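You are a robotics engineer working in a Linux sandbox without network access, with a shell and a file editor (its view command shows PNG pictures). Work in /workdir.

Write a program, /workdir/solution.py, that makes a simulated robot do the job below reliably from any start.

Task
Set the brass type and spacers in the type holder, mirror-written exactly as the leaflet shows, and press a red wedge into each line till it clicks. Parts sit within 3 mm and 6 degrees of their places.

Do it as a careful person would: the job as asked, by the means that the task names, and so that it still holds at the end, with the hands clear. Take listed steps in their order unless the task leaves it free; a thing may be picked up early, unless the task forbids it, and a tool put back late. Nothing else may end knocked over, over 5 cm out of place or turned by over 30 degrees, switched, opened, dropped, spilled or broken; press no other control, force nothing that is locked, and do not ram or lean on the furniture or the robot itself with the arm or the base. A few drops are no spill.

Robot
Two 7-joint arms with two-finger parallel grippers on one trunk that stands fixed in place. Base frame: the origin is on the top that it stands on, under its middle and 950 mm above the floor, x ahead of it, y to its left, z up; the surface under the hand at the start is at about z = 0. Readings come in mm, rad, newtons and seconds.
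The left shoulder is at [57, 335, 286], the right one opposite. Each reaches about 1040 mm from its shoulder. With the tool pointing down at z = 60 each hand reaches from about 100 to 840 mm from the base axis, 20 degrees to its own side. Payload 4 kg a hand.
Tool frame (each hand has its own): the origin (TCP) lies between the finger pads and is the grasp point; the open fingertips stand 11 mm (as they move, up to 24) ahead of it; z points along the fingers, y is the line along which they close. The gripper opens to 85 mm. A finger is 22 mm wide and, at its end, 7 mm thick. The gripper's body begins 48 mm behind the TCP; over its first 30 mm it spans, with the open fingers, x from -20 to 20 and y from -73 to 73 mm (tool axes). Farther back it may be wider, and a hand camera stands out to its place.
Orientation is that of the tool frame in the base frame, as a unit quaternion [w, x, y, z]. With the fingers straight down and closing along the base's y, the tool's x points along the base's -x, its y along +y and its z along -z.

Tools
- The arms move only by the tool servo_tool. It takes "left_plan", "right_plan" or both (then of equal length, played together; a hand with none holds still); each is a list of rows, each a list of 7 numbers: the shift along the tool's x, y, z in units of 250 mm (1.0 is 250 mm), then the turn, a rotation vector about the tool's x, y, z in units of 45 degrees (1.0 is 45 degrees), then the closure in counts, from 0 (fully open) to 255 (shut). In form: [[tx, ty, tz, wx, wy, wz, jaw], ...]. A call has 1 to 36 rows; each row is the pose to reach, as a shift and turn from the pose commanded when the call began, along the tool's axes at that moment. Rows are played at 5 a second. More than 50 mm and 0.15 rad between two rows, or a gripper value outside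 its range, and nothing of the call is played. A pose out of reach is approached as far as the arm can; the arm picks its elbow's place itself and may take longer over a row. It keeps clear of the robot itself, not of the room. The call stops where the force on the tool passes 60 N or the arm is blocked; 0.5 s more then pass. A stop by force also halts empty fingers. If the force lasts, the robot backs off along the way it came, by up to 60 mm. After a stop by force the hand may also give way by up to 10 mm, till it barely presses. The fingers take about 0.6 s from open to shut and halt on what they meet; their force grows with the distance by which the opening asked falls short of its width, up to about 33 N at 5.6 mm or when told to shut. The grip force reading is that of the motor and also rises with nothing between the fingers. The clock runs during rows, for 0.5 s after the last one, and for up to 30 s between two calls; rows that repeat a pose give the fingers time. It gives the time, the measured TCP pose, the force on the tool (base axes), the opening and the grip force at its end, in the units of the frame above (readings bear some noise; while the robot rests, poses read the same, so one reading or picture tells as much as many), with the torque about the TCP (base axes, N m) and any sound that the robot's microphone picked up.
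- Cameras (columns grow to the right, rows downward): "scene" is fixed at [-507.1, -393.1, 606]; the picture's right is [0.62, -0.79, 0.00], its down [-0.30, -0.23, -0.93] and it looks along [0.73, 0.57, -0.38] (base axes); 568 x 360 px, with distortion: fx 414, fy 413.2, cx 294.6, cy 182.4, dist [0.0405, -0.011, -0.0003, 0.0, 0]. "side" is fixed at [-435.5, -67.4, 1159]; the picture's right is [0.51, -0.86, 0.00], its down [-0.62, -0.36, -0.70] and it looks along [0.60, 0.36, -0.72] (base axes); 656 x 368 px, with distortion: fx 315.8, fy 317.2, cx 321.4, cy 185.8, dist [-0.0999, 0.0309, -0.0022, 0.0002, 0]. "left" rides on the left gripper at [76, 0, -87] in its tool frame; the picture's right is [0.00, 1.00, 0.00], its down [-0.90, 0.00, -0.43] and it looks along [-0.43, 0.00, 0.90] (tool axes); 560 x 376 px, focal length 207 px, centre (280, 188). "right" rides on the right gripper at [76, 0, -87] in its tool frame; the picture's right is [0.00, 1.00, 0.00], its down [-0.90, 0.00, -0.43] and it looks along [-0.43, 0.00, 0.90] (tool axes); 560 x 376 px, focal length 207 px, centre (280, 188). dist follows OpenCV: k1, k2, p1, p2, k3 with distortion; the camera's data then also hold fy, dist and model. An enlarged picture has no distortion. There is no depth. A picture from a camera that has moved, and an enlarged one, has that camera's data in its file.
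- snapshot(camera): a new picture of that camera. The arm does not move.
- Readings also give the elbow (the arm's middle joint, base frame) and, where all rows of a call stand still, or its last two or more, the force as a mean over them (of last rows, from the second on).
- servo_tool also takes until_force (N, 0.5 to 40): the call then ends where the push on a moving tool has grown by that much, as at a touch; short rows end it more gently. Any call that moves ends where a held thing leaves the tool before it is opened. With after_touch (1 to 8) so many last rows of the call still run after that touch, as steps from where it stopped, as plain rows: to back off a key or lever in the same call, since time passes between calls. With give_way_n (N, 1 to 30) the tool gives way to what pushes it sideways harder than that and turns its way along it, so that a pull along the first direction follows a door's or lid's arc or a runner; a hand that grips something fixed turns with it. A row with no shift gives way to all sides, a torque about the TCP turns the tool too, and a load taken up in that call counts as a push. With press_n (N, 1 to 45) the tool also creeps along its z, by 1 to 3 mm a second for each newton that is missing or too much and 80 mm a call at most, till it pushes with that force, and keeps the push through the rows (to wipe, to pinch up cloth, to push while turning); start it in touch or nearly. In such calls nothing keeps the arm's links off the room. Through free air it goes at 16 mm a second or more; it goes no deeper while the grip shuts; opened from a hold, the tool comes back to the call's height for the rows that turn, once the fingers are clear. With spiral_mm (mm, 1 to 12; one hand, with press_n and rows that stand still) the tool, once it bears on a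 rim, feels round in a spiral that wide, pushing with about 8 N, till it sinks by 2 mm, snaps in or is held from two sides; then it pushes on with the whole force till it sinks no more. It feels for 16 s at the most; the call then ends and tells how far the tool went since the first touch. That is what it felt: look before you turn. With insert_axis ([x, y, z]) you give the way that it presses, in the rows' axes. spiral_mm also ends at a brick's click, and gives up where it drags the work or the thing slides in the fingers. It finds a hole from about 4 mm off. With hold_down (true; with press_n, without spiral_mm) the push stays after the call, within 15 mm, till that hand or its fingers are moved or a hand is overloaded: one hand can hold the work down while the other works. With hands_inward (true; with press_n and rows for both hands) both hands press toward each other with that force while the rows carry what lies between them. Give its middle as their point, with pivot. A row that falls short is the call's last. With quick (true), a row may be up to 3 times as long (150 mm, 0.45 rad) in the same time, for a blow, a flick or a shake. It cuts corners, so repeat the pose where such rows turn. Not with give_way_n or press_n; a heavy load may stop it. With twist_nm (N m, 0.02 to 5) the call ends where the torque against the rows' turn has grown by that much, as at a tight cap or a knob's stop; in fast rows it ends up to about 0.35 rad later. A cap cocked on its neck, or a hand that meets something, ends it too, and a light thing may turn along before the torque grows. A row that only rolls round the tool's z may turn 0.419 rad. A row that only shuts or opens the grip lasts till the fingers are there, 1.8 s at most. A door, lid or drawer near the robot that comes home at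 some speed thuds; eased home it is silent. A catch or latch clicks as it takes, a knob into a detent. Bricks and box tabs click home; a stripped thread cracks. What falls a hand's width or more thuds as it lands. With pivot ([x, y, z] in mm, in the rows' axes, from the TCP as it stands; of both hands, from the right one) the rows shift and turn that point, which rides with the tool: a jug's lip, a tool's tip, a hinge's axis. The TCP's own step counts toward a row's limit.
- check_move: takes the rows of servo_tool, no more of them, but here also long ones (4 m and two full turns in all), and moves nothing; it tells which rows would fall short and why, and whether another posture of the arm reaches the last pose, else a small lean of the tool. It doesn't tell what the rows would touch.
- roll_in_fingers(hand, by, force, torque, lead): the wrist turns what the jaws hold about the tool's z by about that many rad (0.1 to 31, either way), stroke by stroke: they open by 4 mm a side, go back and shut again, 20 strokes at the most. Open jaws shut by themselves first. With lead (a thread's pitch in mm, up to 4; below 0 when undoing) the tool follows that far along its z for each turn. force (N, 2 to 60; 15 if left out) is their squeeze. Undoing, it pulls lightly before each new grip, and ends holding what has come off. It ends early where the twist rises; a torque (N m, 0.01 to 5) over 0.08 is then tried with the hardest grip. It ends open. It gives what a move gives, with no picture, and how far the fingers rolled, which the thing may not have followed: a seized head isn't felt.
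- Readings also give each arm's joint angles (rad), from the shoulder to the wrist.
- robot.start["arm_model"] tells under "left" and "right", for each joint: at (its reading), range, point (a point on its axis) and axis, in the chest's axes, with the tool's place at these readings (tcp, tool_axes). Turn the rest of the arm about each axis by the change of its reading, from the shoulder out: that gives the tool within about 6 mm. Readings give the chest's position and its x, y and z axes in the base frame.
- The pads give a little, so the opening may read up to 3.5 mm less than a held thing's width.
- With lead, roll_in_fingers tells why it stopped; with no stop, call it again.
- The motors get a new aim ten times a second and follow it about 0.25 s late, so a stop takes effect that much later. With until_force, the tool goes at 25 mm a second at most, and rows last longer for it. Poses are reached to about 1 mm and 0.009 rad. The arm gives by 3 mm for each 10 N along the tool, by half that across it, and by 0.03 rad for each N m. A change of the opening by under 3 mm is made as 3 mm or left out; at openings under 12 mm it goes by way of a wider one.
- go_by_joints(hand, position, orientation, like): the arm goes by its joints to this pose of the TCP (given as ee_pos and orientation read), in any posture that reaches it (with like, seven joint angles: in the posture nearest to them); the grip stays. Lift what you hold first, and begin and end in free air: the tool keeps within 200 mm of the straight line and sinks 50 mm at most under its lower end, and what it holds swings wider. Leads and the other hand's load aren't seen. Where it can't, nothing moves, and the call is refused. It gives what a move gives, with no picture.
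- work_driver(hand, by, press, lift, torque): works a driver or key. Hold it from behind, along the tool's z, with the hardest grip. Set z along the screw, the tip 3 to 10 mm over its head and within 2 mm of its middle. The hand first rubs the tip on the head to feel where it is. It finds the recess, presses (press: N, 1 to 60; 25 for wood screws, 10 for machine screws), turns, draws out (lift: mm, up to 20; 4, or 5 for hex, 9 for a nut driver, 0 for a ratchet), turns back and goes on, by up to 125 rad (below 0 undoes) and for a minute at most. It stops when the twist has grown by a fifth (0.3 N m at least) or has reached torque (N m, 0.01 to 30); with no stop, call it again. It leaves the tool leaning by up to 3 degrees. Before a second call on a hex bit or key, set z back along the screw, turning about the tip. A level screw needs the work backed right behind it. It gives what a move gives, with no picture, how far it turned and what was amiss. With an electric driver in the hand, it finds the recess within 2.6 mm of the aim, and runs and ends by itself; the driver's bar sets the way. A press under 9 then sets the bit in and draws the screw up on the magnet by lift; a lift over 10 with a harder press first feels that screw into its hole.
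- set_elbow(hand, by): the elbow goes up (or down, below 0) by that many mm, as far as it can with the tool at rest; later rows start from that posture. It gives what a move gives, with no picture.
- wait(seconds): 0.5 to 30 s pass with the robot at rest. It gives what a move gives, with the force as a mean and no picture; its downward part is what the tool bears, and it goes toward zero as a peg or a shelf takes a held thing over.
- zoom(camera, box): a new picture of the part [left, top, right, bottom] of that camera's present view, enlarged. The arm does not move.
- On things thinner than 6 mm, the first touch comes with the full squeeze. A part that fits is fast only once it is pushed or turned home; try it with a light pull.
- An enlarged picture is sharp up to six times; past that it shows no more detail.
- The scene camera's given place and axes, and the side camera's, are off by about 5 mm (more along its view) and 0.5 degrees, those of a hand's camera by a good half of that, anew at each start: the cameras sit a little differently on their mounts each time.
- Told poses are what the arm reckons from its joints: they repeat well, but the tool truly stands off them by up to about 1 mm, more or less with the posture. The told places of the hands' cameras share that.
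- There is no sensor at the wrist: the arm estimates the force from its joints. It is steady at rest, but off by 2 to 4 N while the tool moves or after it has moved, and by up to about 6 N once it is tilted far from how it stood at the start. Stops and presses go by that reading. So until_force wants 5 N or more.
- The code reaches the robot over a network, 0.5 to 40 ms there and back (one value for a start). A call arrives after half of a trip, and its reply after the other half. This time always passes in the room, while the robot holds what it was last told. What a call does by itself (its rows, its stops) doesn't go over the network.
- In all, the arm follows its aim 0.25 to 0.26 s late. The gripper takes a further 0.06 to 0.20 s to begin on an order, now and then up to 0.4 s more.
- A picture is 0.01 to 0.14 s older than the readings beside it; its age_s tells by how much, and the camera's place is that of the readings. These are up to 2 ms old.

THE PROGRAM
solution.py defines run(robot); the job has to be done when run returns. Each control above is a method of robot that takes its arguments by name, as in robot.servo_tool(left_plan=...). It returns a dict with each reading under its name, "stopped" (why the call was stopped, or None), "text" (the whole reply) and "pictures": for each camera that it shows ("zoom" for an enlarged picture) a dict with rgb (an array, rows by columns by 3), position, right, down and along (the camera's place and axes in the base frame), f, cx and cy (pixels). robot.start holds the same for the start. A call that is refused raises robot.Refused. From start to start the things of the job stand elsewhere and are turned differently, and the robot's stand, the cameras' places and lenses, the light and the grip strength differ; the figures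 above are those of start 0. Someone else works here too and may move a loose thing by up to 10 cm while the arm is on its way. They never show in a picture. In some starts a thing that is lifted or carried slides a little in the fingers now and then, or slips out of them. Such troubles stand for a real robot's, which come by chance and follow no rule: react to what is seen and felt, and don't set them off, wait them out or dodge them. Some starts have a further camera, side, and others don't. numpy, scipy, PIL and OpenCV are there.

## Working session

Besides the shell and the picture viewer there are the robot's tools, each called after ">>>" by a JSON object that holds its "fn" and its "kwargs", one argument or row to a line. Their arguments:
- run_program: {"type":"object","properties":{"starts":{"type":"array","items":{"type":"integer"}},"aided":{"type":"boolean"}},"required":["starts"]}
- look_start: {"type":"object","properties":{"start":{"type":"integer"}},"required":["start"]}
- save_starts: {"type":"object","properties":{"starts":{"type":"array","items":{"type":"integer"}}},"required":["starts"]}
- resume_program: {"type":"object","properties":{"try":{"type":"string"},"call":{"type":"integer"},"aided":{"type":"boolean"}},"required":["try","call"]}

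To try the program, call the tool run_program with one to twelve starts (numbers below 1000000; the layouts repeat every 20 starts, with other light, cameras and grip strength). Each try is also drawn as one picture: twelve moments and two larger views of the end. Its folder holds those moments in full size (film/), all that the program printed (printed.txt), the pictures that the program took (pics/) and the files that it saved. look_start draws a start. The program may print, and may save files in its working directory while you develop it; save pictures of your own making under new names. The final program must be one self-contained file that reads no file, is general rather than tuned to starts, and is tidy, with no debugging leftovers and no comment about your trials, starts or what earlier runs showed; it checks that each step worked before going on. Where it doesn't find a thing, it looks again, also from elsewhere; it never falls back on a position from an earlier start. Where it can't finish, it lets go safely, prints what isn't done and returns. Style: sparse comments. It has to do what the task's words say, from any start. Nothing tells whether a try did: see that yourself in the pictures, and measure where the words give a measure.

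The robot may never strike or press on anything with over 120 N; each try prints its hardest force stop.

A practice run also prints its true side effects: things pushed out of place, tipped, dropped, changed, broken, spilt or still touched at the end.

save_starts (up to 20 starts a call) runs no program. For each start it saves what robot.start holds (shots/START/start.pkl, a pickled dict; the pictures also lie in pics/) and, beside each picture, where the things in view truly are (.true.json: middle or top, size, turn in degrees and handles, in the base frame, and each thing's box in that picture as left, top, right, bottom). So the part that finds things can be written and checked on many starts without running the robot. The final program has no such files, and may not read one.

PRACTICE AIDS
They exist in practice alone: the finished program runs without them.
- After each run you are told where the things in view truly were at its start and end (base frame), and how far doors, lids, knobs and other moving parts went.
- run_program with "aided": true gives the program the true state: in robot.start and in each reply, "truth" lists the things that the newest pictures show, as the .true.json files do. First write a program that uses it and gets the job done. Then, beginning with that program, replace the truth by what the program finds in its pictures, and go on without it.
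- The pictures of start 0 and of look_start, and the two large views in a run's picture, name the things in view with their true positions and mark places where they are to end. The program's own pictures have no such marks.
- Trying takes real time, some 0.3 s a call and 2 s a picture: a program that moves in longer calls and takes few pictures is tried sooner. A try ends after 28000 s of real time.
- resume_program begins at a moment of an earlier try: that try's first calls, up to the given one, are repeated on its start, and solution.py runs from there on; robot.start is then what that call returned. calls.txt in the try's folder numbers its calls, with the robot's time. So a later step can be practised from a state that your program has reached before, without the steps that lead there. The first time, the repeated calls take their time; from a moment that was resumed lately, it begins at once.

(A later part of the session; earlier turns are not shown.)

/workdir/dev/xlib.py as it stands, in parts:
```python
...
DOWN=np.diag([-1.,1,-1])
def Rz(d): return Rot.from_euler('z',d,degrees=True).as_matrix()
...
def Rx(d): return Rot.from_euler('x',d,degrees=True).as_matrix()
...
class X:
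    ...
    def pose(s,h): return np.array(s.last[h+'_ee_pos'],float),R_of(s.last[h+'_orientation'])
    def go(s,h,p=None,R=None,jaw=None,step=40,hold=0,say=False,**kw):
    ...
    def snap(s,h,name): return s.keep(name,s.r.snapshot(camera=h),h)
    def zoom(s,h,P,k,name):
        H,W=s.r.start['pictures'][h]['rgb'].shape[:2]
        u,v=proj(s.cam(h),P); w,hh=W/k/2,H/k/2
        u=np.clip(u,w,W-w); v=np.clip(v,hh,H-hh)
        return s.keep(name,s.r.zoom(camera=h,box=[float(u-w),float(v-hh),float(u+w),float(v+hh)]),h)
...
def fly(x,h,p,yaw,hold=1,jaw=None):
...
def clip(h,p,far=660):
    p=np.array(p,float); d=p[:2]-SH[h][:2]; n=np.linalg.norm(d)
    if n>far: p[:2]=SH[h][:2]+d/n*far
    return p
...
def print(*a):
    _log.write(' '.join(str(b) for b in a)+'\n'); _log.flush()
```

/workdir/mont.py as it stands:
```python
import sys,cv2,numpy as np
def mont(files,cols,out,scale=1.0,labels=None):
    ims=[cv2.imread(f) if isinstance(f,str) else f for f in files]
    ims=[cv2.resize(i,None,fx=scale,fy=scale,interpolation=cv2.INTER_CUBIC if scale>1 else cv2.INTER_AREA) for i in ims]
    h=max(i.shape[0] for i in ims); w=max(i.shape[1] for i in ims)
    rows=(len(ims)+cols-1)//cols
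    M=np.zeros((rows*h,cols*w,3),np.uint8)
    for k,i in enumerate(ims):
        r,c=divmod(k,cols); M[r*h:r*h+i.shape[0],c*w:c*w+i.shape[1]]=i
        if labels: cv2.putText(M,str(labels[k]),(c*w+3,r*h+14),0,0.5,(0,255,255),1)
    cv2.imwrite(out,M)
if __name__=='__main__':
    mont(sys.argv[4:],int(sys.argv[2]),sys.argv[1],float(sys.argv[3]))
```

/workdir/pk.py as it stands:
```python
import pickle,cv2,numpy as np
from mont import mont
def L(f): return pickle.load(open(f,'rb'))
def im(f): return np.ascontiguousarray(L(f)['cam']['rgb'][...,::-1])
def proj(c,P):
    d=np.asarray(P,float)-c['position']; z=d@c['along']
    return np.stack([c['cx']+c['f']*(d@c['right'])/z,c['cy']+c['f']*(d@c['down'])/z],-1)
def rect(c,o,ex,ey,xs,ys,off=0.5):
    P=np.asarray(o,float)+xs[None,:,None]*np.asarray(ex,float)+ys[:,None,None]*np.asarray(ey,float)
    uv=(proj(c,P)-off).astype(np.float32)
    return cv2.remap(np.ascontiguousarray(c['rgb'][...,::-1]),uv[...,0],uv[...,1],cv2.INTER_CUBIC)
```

View /workdir/v/a.png

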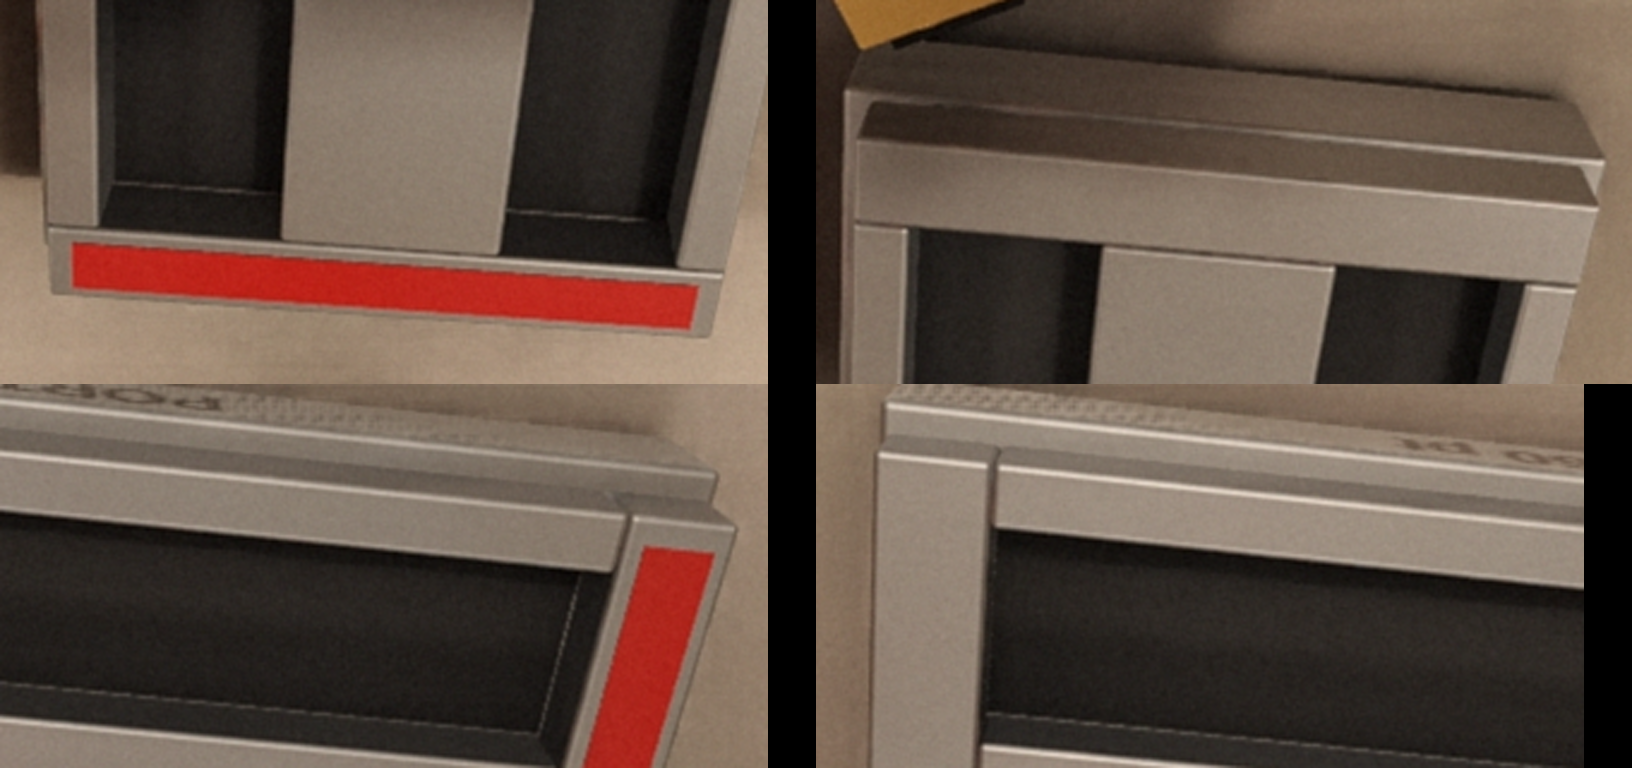

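```bash
cd /workdir; cat > dev/v0.py <<'E'
import numpy as np, cv2
from scipy.spatial.transform import Rotation

EX, EY, EZ = np.eye(3)


def unit(v):
    v = np.asarray(v, float)
    return v / (np.linalg.norm(v, axis=-1, keepdims=True) + 1e-12)


def spin(vector):
    return Rotation.from_rotvec(vector).as_matrix()


def about(axis, degrees):
    return spin(unit(axis) * np.radians(degrees))


def wrap(degrees):
    return (degrees + 180) % 360 - 180


class Pose:
    def __init__(self, p, R=np.eye(3)):
        self.p, self.R = np.array(p, float), np.array(R, float)

    def __call__(self, points):
        return np.asarray(points, float) @ self.R.T + self.p

    def __mul__(self, other):
        return Pose(self(other.p), self.R @ other.R)

    def inv(self):
        return Pose(-self.R.T @ self.p, self.R.T)

    def moved(self, shift, turn=(0, 0, 0)):
        return Pose(self.p + shift, spin(turn) @ self.R)

    @property
    def yaw(self):
        return np.degrees(np.arctan2(-self.R[0, 1], self.R[1, 1]))


class View:
    """A hand camera's picture; mount is the camera's true pose in its told frame."""

    def __init__(self, picture, mount):
        axes = np.stack([picture[k] for k in ("right", "down", "along")], 1)
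        self.told = Pose(picture["position"], Rotation.from_matrix(axes).as_matrix())
        self.pose = self.told * mount
        self.f, self.centre = picture["f"], np.array([picture["cx"], picture["cy"]]) - 0.5
        self.rgb = cv2.GaussianBlur(picture["rgb"].astype(np.float32), (0, 0), 0.7)
        r, g, b = np.moveaxis(np.log(self.rgb + 12), -1, 0)
        chroma = [cv2.GaussianBlur(c, (0, 0), 0.7) for c in (1.8 * (r - g), 1.2 * (g - b))]
        self.tone = np.dstack([0.35 * r + 0.5 * g + 0.15 * b] + chroma)
        self.size = np.array(self.rgb.shape[1::-1])

    def pixels(self, points):
        q = (points - self.pose.p) @ self.pose.R
        return self.centre + self.f * q[..., :2] / np.maximum(q[..., 2:], 1.0)

    def sees(self, points, margin=2):
        uv = self.pixels(points)
        return np.all((uv > margin) & (uv < self.size - 1 - margin), -1)

    def sample(self, image, points):
        uv = self.pixels(points).astype(np.float32)
        return cv2.remap(image, uv[..., 0], uv[..., 1], cv2.INTER_LINEAR, borderMode=cv2.BORDER_REPLICATE)

    def find_edges(self, points, along, dark, reach):
        """For each model point: its search direction, the offset (mm) of the edge seen, its strength."""
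        rays = points - self.pose.p
        normal = unit(np.cross(along, rays))
        pixel = float(np.median(rays @ self.pose.R[:, 2])) / self.f
        step = max(pixel / 2, reach / 12)
        gap = max(1, round(pixel / step))
        count = int(reach / step) + gap + 2
        offsets = np.arange(-count, count + 1) * step
        profile = self.sample(self.tone, points[:, None] + offsets[:, None] * normal[:, None])
        change = profile[:, 2 * gap:] - profile[:, :-2 * gap]
        offsets = offsets[gap:-gap]
        side = np.sign(np.sum(normal * dark, 1))[:, None]
        strength = np.where(side == 0, np.linalg.norm(change, axis=2), np.maximum(-side * change[..., 0], 0))
        inner = strength[:, 1:-1]
        peaks = (inner >= strength[:, :-2]) & (inner > strength[:, 2:])
        merit = peaks * inner / (inner + 0.25) * np.exp(-(offsets[1:-1] / reach) ** 2)
        k, i = merit.argmax(1) + 1, np.arange(len(points))
        a, b, c = strength[i, k - 1], strength[i, k], strength[i, k + 1]
        offset = offsets[k] + step * np.clip(0.5 * (a - c) / np.minimum(a - 2 * b + c, -1e-6), -0.5, 0.5)
        return normal, offset, b * peaks[i, k - 1] * self.sees(points)


def strokes(segments, spacing, inset=0.0):
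    """Points and directions along (start, end) segments, and the segment that each is on."""
    points, along, owner = [], [], []
    for k, (a, b) in enumerate(np.asarray(segments, float)):
        length = np.linalg.norm(b - a)
        n = max(1, round((length - 2 * inset) / spacing))
        at = inset + (np.arange(n) + 0.5) / n * (length - 2 * inset)
        points.append(a + at[:, None] * unit(b - a))
        along.append(np.tile(unit(b - a), (n, 1)))
        owner += [k] * n
    return np.vstack(points), np.vstack(along), np.array(owner)


def rectangle(x0, x1, y0, y1, z):
    corners = [(x0, y0, z), (x1, y0, z), (x1, y1, z), (x0, y1, z)]
    return [(corners[k], corners[(k + 1) % 4]) for k in range(4)]
E
cat > t_cal.py <<'E'
exec(open('dev/v0.py').read())
from pk import L
import glob,pickle
np.set_printoptions(precision=2,suppress=True,linewidth=200)
TOP=25
seg=rectangle(-80.25,80.25,13.05,34.95,TOP)+rectangle(-80.25,80.25,-34.95,-13.05,TOP)+rectangle(-88.8,-82.3,-38,38,TOP)
P,D,own=strokes(seg,2.0,1.5); dark=np.cross(EZ,D); dark[own>=8]=0
mounts={}; allr=[]
for d in sorted(glob.glob('runs/00[45]_start*')):
    pics=[L(f'{d}/cal{k}.pkl') for k in range(4)]
    t=[t for t in pics[0]['truth'] if t['name']=='type holder'][0]
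    H=Pose(t['centre'][:2]+[0],about(EZ,t['yaw'])); M=Pose([0,0,0])
    views=[View(p['cam'],M) for p in pics]
    for reach in (7,7,5,3,2,1.2,0.8,0.8):
        J=[];r=[];W=[];O=[]
        for v in views:
            v.pose=v.told*M
            X=H(P); n,o,s=v.find_edges(X,D@H.R.T,dark@H.R.T,reach)
            w=s/(s+0.1)/(1+(o/(0.5*reach))**2)
            if reach>2.5: w*=own<8
            J.append(np.c_[n,np.cross(X-H.p,n),-n@v.pose.R,-np.cross(X-v.pose.p,n)@v.pose.R]); r.append(o); W.append(w)
            O.append(o*np.sum(n*(np.cross(EZ,D)@H.R.T),1)/np.sum(n*(np.cross(EZ,D)@H.R.T),1)**2)
        J=np.vstack(J);r=np.concatenate(r);W=np.concatenate(W)
        sig=np.array([1e3,1e3,0.01,.002,.002,1e3,4,4,4,.006,.006,.006]); k=1.0
        cur=np.r_[0,0,H.p[2],np.cross(EZ,H.R[:,2])[:2],0,M.p,Rotation.from_matrix(M.R).as_rotvec()]
        x=np.linalg.solve(J.T@(J*W[:,None])/k+np.diag(sig**-2.),J.T@(W*r)/k-cur/sig**2)
        H=H.moved(x[:3],x[3:6]); M=M*Pose(x[6:9],spin(x[9:]))
    O=np.array(O)
    allr.append([np.median(O[:,own==k]) for k in range(12)])
    print(d[5:],pics[0]['hand'][0],np.array(t['centre'][:2]),H.p[:2],round(H.yaw,2),np.degrees(H.R[:2,2]),M.p,np.degrees(Rotation.from_matrix(M.R).as_rotvec()),'rms %.2f'%np.sqrt(np.sum(W*r*r)/W.sum()))
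    mounts[d]=(M.p,M.R,H.p,H.R)
print(np.mean(allr,0),np.std(allr,0))
pickle.dump(mounts,open('mounts.pkl','wb'))
E
python3 t_cal.py
```

```text
004_start0 l [319. 142.] [319.27 143.38] -95.69 [-0.01 -0.06] [ 1.18 -1.45  0.48] [ 0.18 -0.1  -0.06] rms 0.33
004_start14 r [300. 240.] [299.13 239.51] -89.82 [ 0.01 -0.06] [ 0.81 -1.05 -3.67] [-0.01  0.08  0.02] rms 0.38
005_start1 r [300. 190.] [300.17 190.49] -90.02 [-0.01 -0.06] [-1.36  1.1  -4.33] [0.11 0.16 0.09] rms 0.51
005_start13 r [303. 191.] [303.65 190.36] -89.4 [-0.   -0.09] [ 0.53 -0.34 -3.79] [0.12 0.19 0.14] rms 0.26
005_start15 r [350. 190.] [350.15 191.82] -89.93 [ 0.   -0.05] [-1.78 -0.5  -0.38] [-0.1  -0.18 -0.06] rms 0.36
005_start17 l [355. 196.] [354.24 197.67] -93.93 [-0.01 -0.1 ] [  0.53  -1.07 -10.11] [0.18 0.08 0.02] rms 0.51
005_start18 r [357. 145.] [355.34 146.37] -83.75 [ 0.02 -0.06] [1.44 0.69 0.71] [-0.15  0.12  0.03] rms 0.33
005_start19 r [300.  96.] [299.9   97.48] -90.53 [-0.   -0.05] [ 3.74 -1.48 -0.2 ] [-0.28 -0.21 -0.15] rms 0.29
005_start2 r [368. 294.] [369.56 295.1 ] -85.9 [ 0.03 -0.1 ] [ 2.3   0.41 -2.72] [-0.14  0.02  0.06] rms 0.43
005_start3 l [358. 243.] [357.95 243.6 ] -91.84 [0.01 0.  ] [ 1.52  0.45 -1.28] [-0.18  0.08  0.04] rms 0.38
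005_start4 r [301.  95.] [301.73  95.7 ] -85.62 [ 0.   -0.12] [ 1.32  2.13 -4.95] [ 0.23 -0.04 -0.04] rms 0.29
005_start6 l [316. 243.] [315.59 243.75] -94.66 [ 0.   -0.04] [ 0.53  1.58 -3.17] [ 0.18 -0.24 -0.12] rms 0.52
005_start8 r [294.  96.] [293.28  96.01] -91.69 [-0.   -0.07] [0.03 3.58 4.32] [0.04 0.19 0.09] rms 0.38
005_start9 l [365. 296.] [365.55 296.25] -86.49 [-0.  -0.1] [-0.66 -0.43 -2.63] [0.39 0.52 0.22] rms 0.32
[ 0.47 -0.75  0.42  0.42  0.42 -0.7   0.48  0.43  0.14  0.23  0.18 -0.18] [0.17 0.2  0.09 0.14 0.08 0.19 0.17 0.12 0.07 0.17 0.08 0.06]
```

```bash
cd /workdir; python3 - <<'E'
s=open('dev/v0.py').read()
s=s.replace('''        r, g, b = np.moveaxis(np.log(self.rgb + 12), -1, 0)
''','''        r, g, b = np.moveaxis(self.rgb, -1, 0)
''').replace("[0.35 * r + 0.5 * g + 0.15 * b]","[0.35 * r + 0.5 * g + 0.15 * b + 20]")
s=s.replace("change = profile[:, 2 * gap:] - profile[:, :-2 * gap]","change = (profile[:, 2 * gap:] - profile[:, :-2 * gap]) / profile[..., :1].mean(1, keepdims=True)")
open('dev/v0.py','w').write(s)
s=open('t_cal.py').read()
s=s.replace("for k in range(4)]\n","for k in range(4)]+[L(f) for f in glob.glob(d+'/[st]*.pkl')]\n",1)
s=s.replace("views=[View(p['cam'],M) for p in pics]","views=[View(p['cam'],M) for p in pics]; views=[v for v in views if v.sees(H(P)).mean()>0.1]")
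s=s.replace("X=H(P);","X=H(P+dd[own][:,None]*np.cross(EZ,D));").replace("    for reach in (7","    dd=np.zeros(12)\n    for reach in (7")
s=s.replace("@v.pose.R]); r.app","@v.pose.R,np.eye(12)[own]*np.sum(n*(np.cross(EZ,D)@H.R.T),1)[:,None]]); r.app")
s=s.replace(".006,.006,.006]); k=1.0",".006,.006,.006]+[0.01 if reach>2.5 else 1]*12); k=1.0").replace("as_rotvec()]\n        x=","as_rotvec(),dd]\n        x=")
s=s.replace("spin(x[9:]))","spin(x[9:12])); dd+=x[12:]").replace("allr.append([np.median(O[:,own==k]) for k in range(12)])","allr.append(dd)")
open('t_cal2.py','w').write(s)
E
python3 t_cal2.py
```

```text
004_start0 l [319. 142.] [319.03 143.01] -95.42 [0.04 0.01] [ 0.87 -1.23  0.53] [ 0.22  0.   -0.31] rms 0.13
004_start14 r [300. 240.] [299.24 239.14] -90.07 [0.02 0.02] [ 1.91 -0.83 -3.31] [ 0.04 -0.17  0.19] rms 0.12
005_start1 r [300. 190.] [300.15 189.45] -89.99 [ 0.04 -0.02] [ 0.54  1.36 -2.02] [ 0.25 -0.19 -0.03] rms 0.15
005_start13 r [303. 191.] [303.63 190.04] -89.43 [0.03 0.03] [ 1.35 -0.02 -3.47] [0.2  0.02 0.15] rms 0.14
005_start15 r [350. 190.] [350.08 191.32] -89.96 [0.03 0.  ] [-1.42 -0.73  0.04] [-0.11 -0.24 -0.05] rms 0.16
005_start17 l [355. 196.] [354.13 197.06] -93.99 [ 0.04 -0.01] [-0.54 -1.59 -8.85] [0.12 0.27 0.15] rms 0.14
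005_start18 r [357. 145.] [355.21 146.07] -83.5 [0.07 0.08] [1.4  1.43 1.15] [ 0.    0.18 -0.2 ] rms 0.12
005_start19 r [300.  96.] [299.66  97.32] -90.29 [ 0.02 -0.02] [ 3.47 -1.59 -0.48] [-0.31 -0.12 -0.37] rms 0.13
005_start2 r [368. 294.] [369.29 295.03] -85.58 [0.04 0.06] [ 2.81  0.38 -2.75] [-0.15 -0.01 -0.28] rms 0.15
005_start3 l [358. 243.] [357.95 242.68] -91.9 [0.04 0.05] [1.75 0.17 0.22] [-0.18  0.02  0.09] rms 0.14
005_start4 r [301.  95.] [301.55  95.39] -85.49 [ 0.05 -0.21] [ 1.61  1.45 -4.73] [ 0.08 -0.06 -0.23] rms 0.15
005_start6 l [316. 243.] [315.59 242.44] -94.95 [ 0.02 -0.02] [ 0.08  1.46 -0.34] [ 0.25 -0.19  0.13] rms 0.15
005_start8 r [294.  96.] [293.28  95.31] -91.84 [ 0.03 -0.01] [0.47 3.26 5.63] [0.02 0.08 0.2 ] rms 0.14
005_start9 l [365. 296.] [365.36 295.8 ] -86.25 [-0.02 -0.1 ] [-0.26 -1.6  -2.24] [ 0.16  0.5  -0.08] rms 0.21
[ 0.22 -0.48  0.24 -0.06  0.19 -0.47  0.22 -0.05  0.04  0.23 -0.01 -0.6 ] [0.07 0.09 0.07 0.08 0.1  0.1  0.07 0.09 0.04 0.1  0.07 0.07]
```

```bash
cd /workdir; cat > dev/e3.py <<'E'
def run(robot):
    x=X(robot)
    tr=robot.start['truth']
    H=np.array([t for t in tr if t['name']=='type holder'][0]['centre'])
    h='right'; o='left'; sg=-1
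    for a in (o,h):
        p,_=x.pose(a); fly(x,a,[p[0],p[1],360],0)
    fly(x,o,[260,-sg*400,420],-sg*30)
    C=clip(h,[H[0],H[1]-30,210])
    for k,yaw in enumerate([270,180,90,0]):
        fly(x,h,C,sg*(yaw+(15 if k==3 else 0)),hold=3); x.zoom(h,H+[0,0,12],2.2,f'cal{k}')
    fly(x,h,[C[0],C[1]-100,100],0)
    items=[(t['name'].split()[-1] if 'letter' in t['name'] else t['name'].split()[0],t['centre']) for t in tr if 'holder' not in t['name']]
    items+=[('e',[458.5,0,21]),('l',[453.5,-80,21]),('2',[360,-38,21]),('wedge',[312,-75,16])]
    for k,(n,c) in enumerate(items):
        c=np.array(c,float)
        for j,d in enumerate([(76,0),(0,0),(50,-70)]):
            fly(x,h,[c[0]+d[0],c[1]+d[1],85],0,hold=3); x.zoom(h,c+[0,0,5],5.5,f'g{k}_{n}_{j}')
    # holder close-ups
    fly(x,h,[H[0],H[1]-60,100],0)
    for j,(dx,dy) in enumerate([(100,-70),(52,-70),(52,40),(100,40)]):
        fly(x,h,[H[0]+dx,H[1]+dy,85],0,hold=3); x.zoom(h,H+[dx-76,-70 if dy<0 else 70,12],4,f'hc{j}')
    # the other gripper and the leaflet
    fly(x,h,[300,-100,250],0)
    fly(x,'left',[330,130,200],90)
    fly(x,h,[330,-130,200],0); 
    x.go(h,[330,-130,230],Rx(50)@Rz(-90)@DOWN,hold=2); x.snap(h,'o0')
    for k,y in enumerate([90,180,270]):
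        fly(x,'left',[330,130,200],y,jaw=170,hold=3); x.zoom(h,[330,130,290],1.5,f'o{k+1}')
E
cat dev/xlib.py dev/e3.py > solution.py
```

```text
(no output)
```

>>> {"fn": "run_program", "kwargs": {
  "starts": [3],
  "aided": true
}}

```text
start 3: the program ran to its end; ended at 149 s after 147 calls; force stops 0; side effects: none; picture: runs/006_start3/film.png
truly, at the start (base frame, mm): type holder middle [358.0, 243.0, 13.0], turned -92.0 degrees; brass letter u middle [417.0, 87.0, 21.0], turned 12.0 degrees; brass letter r middle [400.0, -84.0, 21.0], turned -72.0 degrees; brass letter b middle [461.0, 40.0, 21.0], turned -93.0 degrees; brass letter a middle [463.0, 79.0, 21.0], turned -93.0 degrees; brass letter n middle [328.0, 43.0, 21.0], turned -165.0 degrees; brass letter i middle [456.0, -40.0, 21.0], turned -93.0 degrees; brass letter s middle [314.0, 7.0, 21.0], turned 62.0 degrees; brass letter m middle [451.0, -120.0, 21.0], turned -93.0 degrees; brass letter o middle [411.0, 2.0, 21.0], turned -93.0 degrees; wide spacer middle [357.0, -115.0, 19.0], turned -93.0 degrees; brass letter t middle [357.0, 2.0, 21.0], turned 89.0 degrees; brass letter o middle [409.0, -38.0, 21.0], turned -93.0 degrees; brass letter m middle [266.0, 94.0, 12.0], turned -93.0 degrees; brass letter o middle [360.0, 130.0, 11.0], turned -159.0 degrees; thin spacer middle [360.0, -75.0, 19.0], turned -93.0 degrees
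truly, at the end (base frame, mm): type holder middle [358.0, 243.0, 13.0], turned -92.0 degrees; brass letter u middle [416.0, 90.0, 21.0], turned 12.0 degrees; brass letter r middle [403.0, -76.0, 21.0], turned -77.0 degrees; brass letter b middle [460.0, 42.0, 21.0], turned -93.0 degrees; brass letter a middle [462.0, 82.0, 21.0], turned -93.0 degrees; brass letter n middle [328.0, 45.0, 21.0], turned -164.0 degrees; brass letter i middle [456.0, -38.0, 21.0], turned -93.0 degrees; brass letter s middle [314.0, 9.0, 21.0], turned 62.0 degrees; brass letter m middle [452.0, -118.0, 21.0], turned -93.0 degrees; brass letter o middle [411.0, 5.0, 21.0], turned -93.0 degrees; wide spacer middle [358.0, -112.0, 19.0], turned -93.0 degrees; brass letter t middle [356.0, 4.0, 21.0], turned 89.0 degrees; brass letter o middle [409.0, -35.0, 21.0], turned -93.0 degrees; brass letter m middle [266.0, 94.0, 12.0], turned -93.0 degrees; brass letter o middle [360.0, 130.0, 11.0], turned -159.0 degrees; thin spacer middle [360.0, -72.0, 19.0], turned -93.0 degrees
```

```bash
cd /workdir; grep reach runs/006*/log.txt | cut -c1-250; python3 -c "
from pk import *
import glob
d='runs/006_start3/'
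f=sorted(glob.glob(d+'g*_0.pkl'),key=lambda s:int(s.split('/g')[1].split('_')[0]))
mont([im(a) for a in f],5,'v/a.png',0.55,[a.split('/')[-1] for a in f])
mont([im(d+f'o{k}.pkl') for k in range(4)],2,'v/b.png',1)
"
```

```text
(no output)
```

View /workdir/v/a.png

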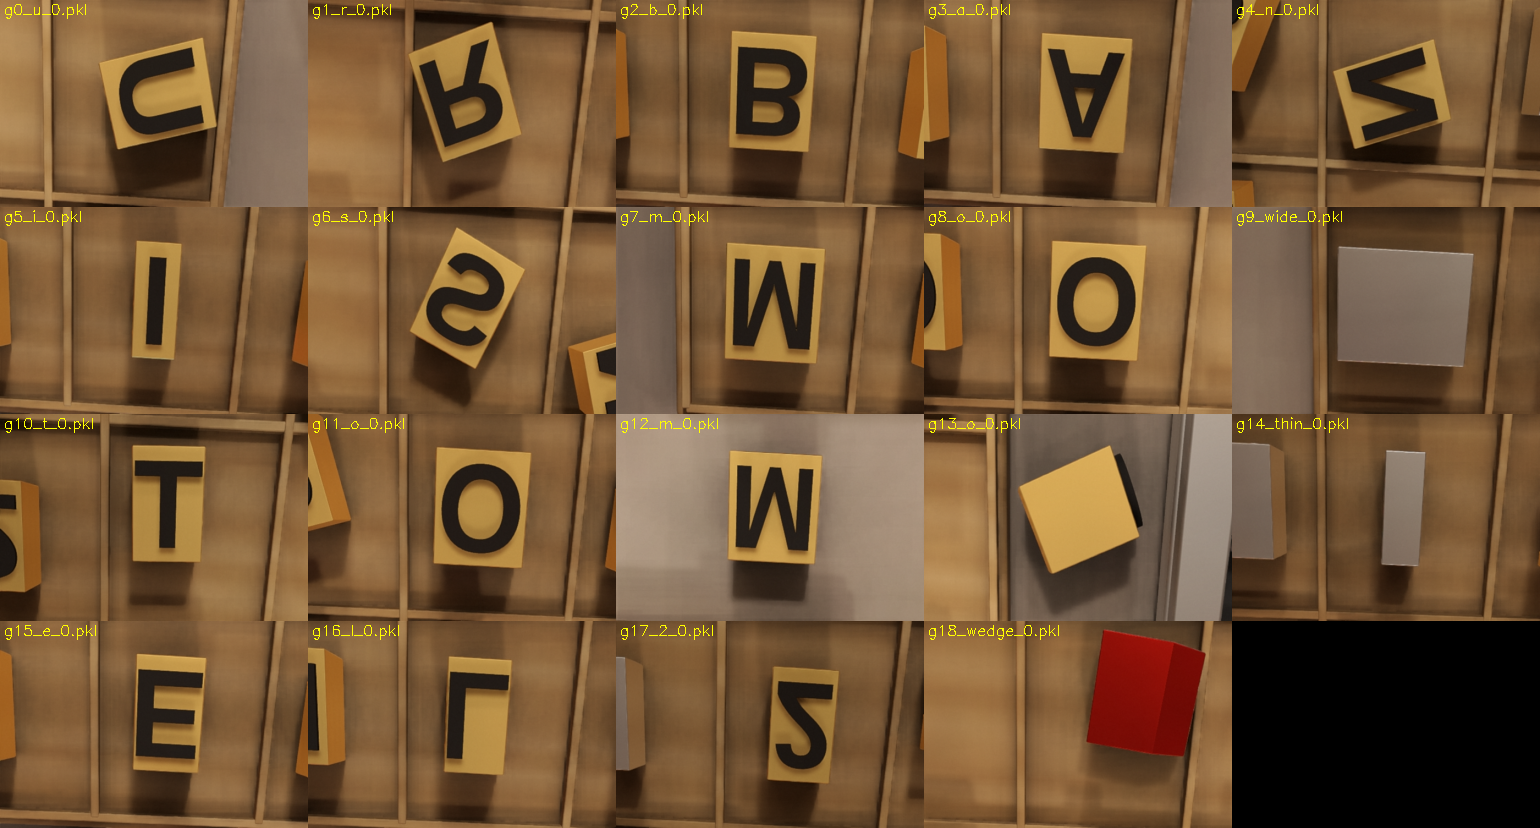

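View /workdir/v/b.png

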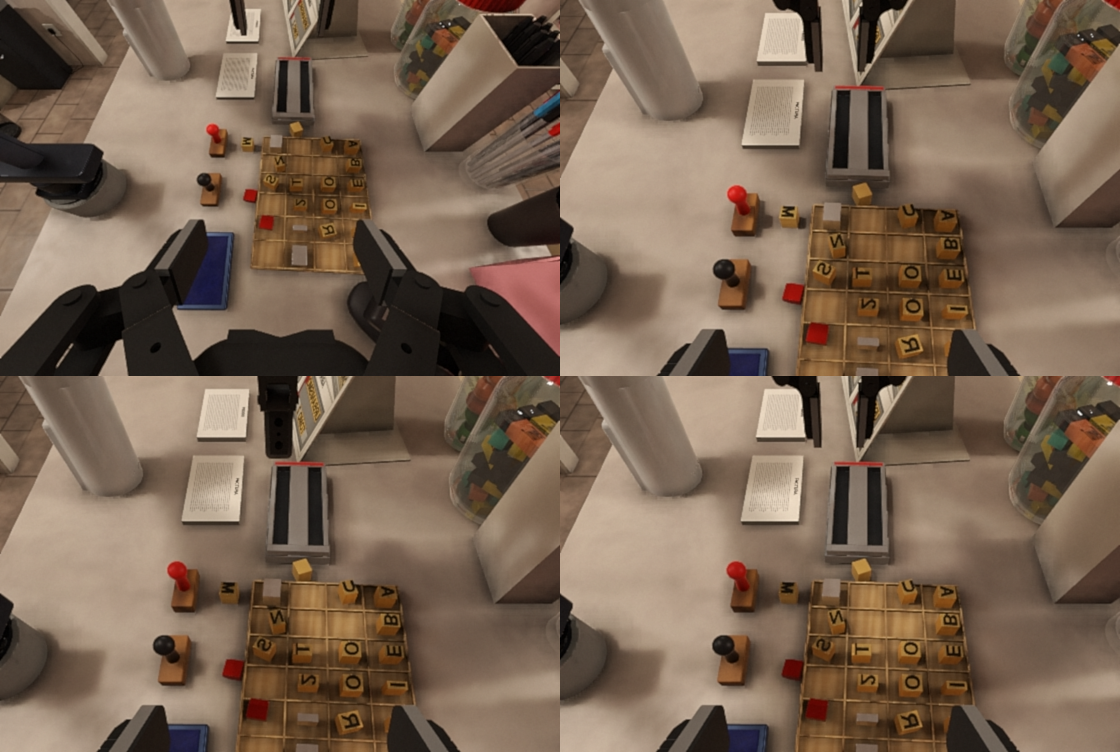

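```bash
cd /workdir; python3 -c "
from pk import *
import glob,os
d='runs/006_start3/'
fs=sorted(glob.glob(d+'*.pkl'),key=lambda f:L(f)['state']['clock'])
prev=None
for f in fs:
    a=L(f); T={(t['name'],i):t['centre']+[t['yaw']] for i,t in enumerate(a['truth'])}
    if prev and T!=prev: print(f,a['state']['clock'],a['state']['right_ee_pos'],[(k[0][-1],prev[k],T[k]) for k in T if T[k]!=prev.get(k)][:4])
    prev=T
"; head -30 runs/006_start3/log.txt | cut -c1-80 | tail -22
```

```text
runs/006_start3/g8_o_0.pkl 67.5 [486.5, 2.0, 84.6] [('u', [417.0, 87.0, 21.0, 12.0], [416.0, 90.0, 21.0, 12.0]), ('r', [400.0, -84.0, 21.0, -72.0], [403.0, -76.0, 21.0, -77.0]), ('b', [461.0, 40.0, 21.0, -93.0], [460.0, 42.0, 21.0, -93.0]), ('a', [463.0, 79.0, 21.0, -93.0], [462.0, 82.0, 21.0, -93.0])]
right [493.  87.  85.] 0 err [ 0.5 -0.6 -1.1] -0.0 j [0.452, 1.009, -0.698, 1.17
right [417.  87.  85.] 0 err [-0.1  0.4  0.1] -0.0 j [0.499, 0.909, -0.696, 1.40
right [467.  17.  85.] 0 err [-0.6  0.  -0.4] 0.1 j [0.318, 0.888, -0.712, 1.468
right [476. -84.  85.] 0 err [ 0.2  0.  -0.4] -0.2 j [0.091, 0.803, -0.73, 1.67,
right [400. -84.  85.] 0 err [-0.6  0.2  0.6] -0.2 j [0.133, 0.698, -0.738, 1.89
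right [ 450. -154.   85.] 0 err [0.4 0.  0.2] 0.3 j [-0.07, 0.724, -0.754, 1.855
right [537.  40.  85.] 0 err [ 0.3 -0.2  0.2] -0.2 j [0.346, 1.012, -0.703, 1.16
right [461.  40.  85.] 0 err [ 0.  -0.4 -0.3] 0.3 j [0.372, 0.908, -0.707, 1.421
right [511. -30.  85.] 0 err [ 0.3 -0.3  0.4] -0.1 j [0.204, 0.901, -0.716, 1.43
right [539.  79.  85.] 0 err [-0.4  0.4  0.3] -0.2 j [0.435, 1.063, -0.689, 1.02
right [463.  79.  85.] 0 err [ 0.3 -0.4  0.1] -0.1 j [0.45, 0.953, -0.693, 1.304
right [513.   9.  85.] 0 err [ 0.1  0.5 -0.6] 0.3 j [0.291, 0.941, -0.702, 1.339
right [404.  43.  85.] 0 err [0.3 0.  0.8] -0.3 j [0.412, 0.834, -0.703, 1.58, 0
right [328.  43.  85.] 0 err [-0.1 -0.6 -0.3] 0.3 j [0.496, 0.763, -0.723, 1.752
right [378. -27.  85.] 0 err [-0.5  0.4  0.1] -0.1 j [0.279, 0.737, -0.742, 1.82
right [532. -40.  85.] 0 err [ 0.  -0.5 -0.5] -0.1 j [0.176, 0.927, -0.728, 1.39
right [456. -40.  85.] 0 err [0.2 0.  0.1] -0.1 j [0.188, 0.822, -0.74, 1.637, 0
right [ 506. -110.   85.] 0 err [0.6 0.3 0.2] 0.3 j [0.019, 0.838, -0.752, 1.611
right [390.   7.  85.] 0 err [-0.3  0.5  0. ] -0.2 j [0.344, 0.787, -0.733, 1.70
right [314.   7.  85.] 0 err [ 0.4 -0.4 -0.5] 0.2 j [0.435, 0.707, -0.735, 1.883
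right [364. -63.  85.] 0 err [ 0.  -0.4  0.9] -0.2 j [0.208, 0.681, -0.754, 1.94
right [ 527. -120.   85.] 0 err [-0.1  0.5  0.1] -0.2 j [-0.003, 0.862, -0.752, 
```

```bash
cd /workdir; sed -n 30,34p runs/006_start3/log.txt | cut -c1-160; python3 -c "
from pk import *
d='runs/006_start3/'
for n in ['g7_m_1','g7_m_2','g8_o_0']:
    s=L(d+n+'.pkl')['state']; print(s['clock'],s['right_ft_force'],[l for l in s['text'].split('\n') if not l.startswith(('left','right','chest','clock'))])
"
cat > t_glyph.py <<'E'
exec(open('dev/v0.py').read())
from pk import L
import glob,pickle
from scipy.optimize import least_squares
np.set_printoptions(precision=2,suppress=True,linewidth=200)
TOP=25
seg=rectangle(-80.5,80.5,13.27,34.73,TOP)+rectangle(-80.5,80.5,-34.73,-13.27,TOP)+rectangle(-89.6,-82.75,-38,38,TOP)
P,D,own=strokes(seg,2.0,1.5); dark=np.cross(EZ,D); dark[own>=8]=0
def calib(d,names=('cal0','cal1','cal2','cal3')):
    pics=[L(f'{d}/{k}.pkl') for k in names]
    t=[t for t in pics[0]['truth'] if t['name']=='type holder'][0]
    H=Pose(t['centre'][:2]+[0],about(EZ,t['yaw'])); M=Pose([0,0,0])
    views=[View(p['cam'],M) for p in pics]
    for reach in (7,7,5,3,2,1.2,0.8,0.8):
        J=[];r=[];W=[]
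        for v in views:
            v.pose=v.told*M
            X=H(P); n,o,s=v.find_edges(X,D@H.R.T,dark@H.R.T,reach)
            w=s/(s+0.1)/(1+(o/(0.5*reach))**2)
            if reach>2.5: w*=own<8
            J.append(np.c_[n,np.cross(X-H.p,n),-n@v.pose.R,-np.cross(X-v.pose.p,n)@v.pose.R]); r.append(o); W.append(w)
        J=np.vstack(J);r=np.concatenate(r);W=np.concatenate(W)
        sig=np.array([1e3,1e3,0.01,.002,.002,1e3,4,4,4,.006,.006,.006]); k=0.3
        cur=np.r_[0,0,H.p[2],np.cross(EZ,H.R[:,2])[:2],0,M.p,Rotation.from_matrix(M.R).as_rotvec()]
        x=np.linalg.solve(J.T@(J*W[:,None])/k+np.diag(sig**-2.),J.T@(W*r)/k-cur/sig**2)
        H=H.moved(x[:3],x[3:6]); M=M*Pose(x[6:9],spin(x[9:]))
    return M,H,np.sqrt(np.sum(W*r*r)/W.sum())
if __name__=='__main__':
  mounts={}
  for d in sorted(glob.glob('runs/00[45]_start*')):
    M,H,e=calib(d); mounts[d]=(M.p,M.R,H.p,H.R); print(d[5:],H.p[:2],round(H.yaw,2),M.p,np.degrees(Rotation.from_matrix(M.R).as_rotvec()),'%.2f'%e)
  d='runs/006_start3'
  M,H,e=calib(d); mounts[d]=(M.p,M.R,H.p,H.R); print(d[5:],H.p[:2],round(H.yaw,2),M.p,np.degrees(Rotation.from_matrix(M.R).as_rotvec()),'%.2f'%e)
  pickle.dump(mounts,open('mounts.pkl','wb'))
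  for j in range(4):
    v=View(L(f'{d}/hc{j}.pkl')['cam'],M); n,o,s=v.find_edges(H(P),D@H.R.T,dark@H.R.T,1.5); c=np.sum(n*(np.cross(EZ,D)@H.R.T),1)
    print(np.array([np.median((o/c)[(own==k)&(s>0.2)]) if ((own==k)&(s>0.2)).sum()>3 else np.nan for k in range(12)]))
E
python3 t_glyph.py
```

```text
right [ 527. -120.   85.] 0 err [-0.1  0.5  0.1] -0.2 j [-0.003, 0.862, -0.752, 1.56, 0.67, 0.991, 2.187] el [376.0, -338.0, 563.0]  
right [ 451. -120.   85.] 0 err [-0.4 -0.3  0.6] 0.3 j [0.002, 0.75, -0.764, 1.81, 0.674, 0.86, 2.054] el [344.0, -337.1, 597.0]  
right [ 501. -190.   85.] 0 err [ 0.5  0.1 -0.5] -0.1 j [-0.175, 0.789, -0.773, 1.74, 0.681, 0.902, 2.246] el [349.8, -388.1, 585.1]  
right [487.   2.  85.] 0 err [-0.5  0.  -0.4] -0.1 j [0.269, 0.906, -0.733, 1.445, 0.654, 1.044, 1.997] el [379.0, -250.1, 549.0]  
right [411.   2.  85.] 0 err [ 0.  -0.2 -0.7] 0.2 j [0.318, 0.808, -0.735, 1.669, 0.658, 0.93, 1.838] el [348.0, -243.0, 579.9]  
63.7 [0.3, 0.6, -1.8] []
65.4 [-0.5, 1.4, 0.2] []
67.5 [-0.2, 1.7, -1.2] []
004_start0 [319.11 142.57] -95.67 [ 1.24 -1.4   1.28] [ 0.21 -0.11 -0.09] 0.11
004_start14 [299.09 238.93] -89.84 [ 1.08 -0.75 -3.34] [ 0.05  0.03 -0.01] 0.11
005_start1 [300.17 189.37] -90.05 [-1.5   1.74 -2.45] [0.31 0.18 0.15] 0.15
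005_start13 [303.7  189.91] -89.69 [ 1.05 -0.48 -3.73] [0.1  0.03 0.41] 0.16
005_start15 [350.11 191.07] -90.16 [-0.69 -0.85  0.23] [-0.13 -0.42  0.08] 0.13
005_start17 [354.   196.88] -93.87 [-0.23 -1.21 -8.97] [ 0.19  0.23 -0.01] 0.14
005_start18 [355.38 145.84] -83.73 [1.38 0.78 0.96] [-0.13  0.14  0.03] 0.10
005_start19 [299.67  96.95] -90.34 [ 4.1  -1.87 -0.08] [-0.34 -0.24 -0.35] 0.14
005_start2 [369.56 294.44] -85.97 [ 3.13 -0.09 -1.93] [-0.22 -0.14  0.07] 0.14
005_start3 [357.97 242.45] -92.0 [ 1.62 -0.38  0.32] [-0.29  0.03  0.19] 0.15
005_start4 [301.64  95.25] -85.59 [ 1.52  2.46 -4.79] [ 0.29 -0.07 -0.1 ] 0.15
005_start6 [315.41 242.46] -94.6 [ 0.65  1.65 -1.02] [ 0.27 -0.24 -0.24] 0.16
005_start8 [293.24  95.26] -91.68 [0.22 3.68 5.1 ] [0.09 0.15 0.08] 0.14
005_start9 [365.38 295.65] -86.16 [-2.27  0.09 -2.12] [ 0.5   0.87 -0.01] 0.19
006_start3 [357.64 242.25] -92.07 [0.95 1.4  0.13] [-0.2  -0.3   0.02] 0.16
[-0.85  0.6   0.39   nan   nan   nan   nan   nan   nan   nan   nan   nan]
[  nan   nan   nan   nan -0.85  0.48  0.39   nan   nan   nan   nan   nan]
[  nan   nan   nan   nan -0.89   nan  0.58 -0.54   nan  0.38   nan -0.56]
[-0.8    nan  0.48 -0.55   nan   nan   nan   nan   nan  0.38   nan -0.55]
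```

```bash
cd /workdir; cat > t_dims.py <<'E'
exec(open('dev/v0.py').read())
from pk import L,mont
import glob,pickle
np.set_printoptions(precision=2,suppress=True,linewidth=200)
d='runs/006_start3'
mp,mR,_,_=pickle.load(open('mounts.pkl','rb'))[d]; M=Pose(mp,mR)
fs=sorted(glob.glob(d+'/g*_0.pkl'),key=lambda s:int(s.split('/g')[1].split('_')[0]))
out={}; tiles=[]
for k,f in enumerate(fs[:18]):
    n=f.split('_')[-2]
    if k==13: continue
    pics=[L(f.replace('_0.pkl',f'_{j}.pkl')) for j in range(3)]
    views=[View(p['cam'],M) for p in pics]
    tr=[t for t in pics[0]['truth'] if 'holder' not in t['name']]
    if k<15: c=tr[k]['centre']; yaw=tr[k]['yaw']; w=tr[k]['size'][0]
    else: c={'e':[458.5,2.5,21],'l':[454,-77.5,21],'2':[362,-35.5,21]}[n]; yaw=-93; w={'e':14,'l':13,'2':13}[n]
    H=Pose([c[0],c[1],(9 if c[2]>15 else 0)+20],about(EZ,yaw)); dims=np.array([w,21.])
    for reach in (2,2,1.5,1,0.6,0.4,0.4):
        P,D,own=strokes(rectangle(-dims[0]/2,dims[0]/2,-dims[1]/2,dims[1]/2,0),0.5,0.5)
        J=[];r=[];W=[]
        for j,v in enumerate(views):
            X=H(P); nn,o,s=v.find_edges(X,D@H.R.T,0*D,reach)
            ww=s/(s+0.1)/(1+(o/(0.4*reach))**2)*(1 if j==0 else 0.2)
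            nl=nn@H.R
            J.append(np.c_[nn,np.cross(X-H.p,nn)[:,2],(nl[:,0]*P[:,0]/dims[0]),(nl[:,1]*P[:,1]/dims[1])]); r.append(o); W.append(ww)
        J=np.vstack(J);r=np.concatenate(r);W=np.concatenate(W)
        x=np.linalg.solve(J.T@(J*W[:,None])+1e-3*np.eye(6),J.T@(W*r))
        H=H.moved(x[:3],[0,0,x[3]]); dims+=x[4:]
    msg=f'{n:5s} {dims} top {H.p} yaw {H.yaw:.1f} truth {c} {yaw} rms {np.sqrt(np.sum(W*r*r)/W.sum()):.2f}'
    if n not in('wide','thin'):
        xs=np.arange(-12,12,0.04)+0.02; G=np.stack(np.meshgrid(xs,-xs),-1)
        def mask(v,z):
            I=v.sample(v.rgb,H(np.dstack([G,np.full(G.shape[:2],z)])))[...,0]
            ins=(abs(G[...,0])<dims[0]/2+0.6)&(abs(G[...,1])<9.5)
            lo,hi=np.percentile(I[ins],[10,80]); return (I<lo+0.42*(hi-lo))&ins,I
        # relief height: far-side outline of oblique view against nadir view
        sc=[]
        for z in np.arange(1.5,4.6,0.1):
            a=mask(views[0],z)[0]; b=np.zeros_like(a)
            for zz in np.linspace(0,z,8):
                e=H.inv()(views[1].pose.p); s=(e[2]-z)/(e[2]-zz)
                A=np.array([[s,0,(1-s)*(e[0]/0.04+299.5)],[0,s,(1-s)*(-e[1]/0.04+299.5)]]); b|=cv2.warpAffine(a.astype(np.uint8),A,(600,600))>0
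            c2=mask(views[1],z)[0]; sc.append(((b^c2).sum(),z))
        z=min(sc)[1]; msg+=f' relief {z:.1f}'
        a,I=mask(views[0],3.0); out[k]=(n,dims,a)
        ys,xx=np.nonzero(a); msg+=' box %s'%np.array([xs[xx.min()],xs[xx.max()],-xs[ys.max()],-xs[ys.min()]])
        tiles.append(np.dstack([a*255,I,I]).astype(np.uint8))
    print(msg)
pickle.dump(out,open('glyphs.pkl','wb'))
mont(tiles,8,'v/a.png',0.3)
E
python3 t_dims.py
```

```text
u     [14.97 20.83] top [416.7   87.82  30.49] yaw 11.9 truth [417.0, 87.0, 21.0] 12.0 rms 0.07 relief 1.9 box [-7.3   8.06 -9.5   9.46]
r     [17.17 20.86] top [398.82 -83.43  31.58] yaw -72.2 truth [400.0, -84.0, 21.0] -72.0 rms 0.05 relief 1.8 box [-9.18  9.18 -9.5   9.46]
b     [16.57 21.  ] top [459.91  40.19  30.58] yaw -93.5 truth [461.0, 40.0, 21.0] -93.0 rms 0.04 relief 1.7 box [-6.7   6.82 -7.66  7.74]
a     [17.75 20.94] top [462.19  80.02  30.59] yaw -93.5 truth [463.0, 79.0, 21.0] -93.0 rms 0.05 relief 1.6 box [-9.46  7.34 -7.66  7.74]
n     [14.23 20.72] top [327.63  43.8   31.1 ] yaw -164.8 truth [328.0, 43.0, 21.0] -165.0 rms 0.06 relief 1.5 box [-7.7   6.94 -8.18  9.46]
i     [ 8.77 20.92] top [455.15 -39.72  30.95] yaw -93.5 truth [456.0, -40.0, 21.0] -93.0 rms 0.06 relief 2.1 box [-1.58  4.98 -7.7   8.06]
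s     [15.43 20.97] top [313.01   7.65  30.81] yaw 61.8 truth [314.0, 7.0, 21.0] 62.0 rms 0.04 relief 1.7 box [-6.7   8.3  -9.5   7.86]
m     [17.5  20.97] top [ 450.56 -120.34   31.06] yaw -93.4 truth [451.0, -120.0, 21.0] -93.0 rms 0.05 relief 1.7 box [-8.58  9.26 -7.7   7.66]
o     [18.33 20.95] top [410.18   5.5   30.74] yaw -93.0 truth [411.0, 5.0, 21.0] -93.0 rms 0.06 relief 2.1 box [-7.7   9.74 -7.9   8.82]
wide  [26.82 21.02] top [ 357.35 -111.87   28.79] yaw -92.7 truth [358.0, -112.0, 19.0] -93.0 rms 0.04
t     [14.16 20.91] top [355.31   4.42  30.92] yaw 88.9 truth [356.0, 4.0, 21.0] 89.0 rms 0.06 relief 2.0 box [-7.66  6.54 -9.5   9.46]
o     [18.38 20.95] top [408.24 -34.61  30.72] yaw -93.0 truth [409.0, -35.0, 21.0] -93.0 rms 0.05 relief 1.5 box [-7.7   9.78 -7.9   8.7 ]
m     [17.54 20.97] top [264.88  93.88  21.74] yaw -92.8 truth [266.0, 94.0, 12.0] -93.0 rms 0.06 relief 2.0 box [-8.62  6.94 -7.74  7.7 ]
thin  [ 7.73 20.99] top [359.37 -71.6   28.81] yaw -93.1 truth [360.0, -72.0, 19.0] -93.0 rms 0.05
e     [13.14 18.34] top [458.57   2.84  30.77] yaw -93.2 truth [458.5, 2.5, 21] -93 rms 0.07 relief 1.5 box [-5.98  7.14 -8.98  9.46]
l     [11.96 20.89] top [453.22 -77.01  31.03] yaw -93.2 truth [454, -77.5, 21] -93 rms 0.07 relief 1.5 box [-5.46  6.54 -7.62  8.7 ]
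2     [10.5  21.07] top [361.25 -35.07  30.23] yaw -93.6 truth [362, -35.5, 21] -93 rms 0.10 relief 2.1 box [-5.82  4.94 -8.18  8.1 ]
```

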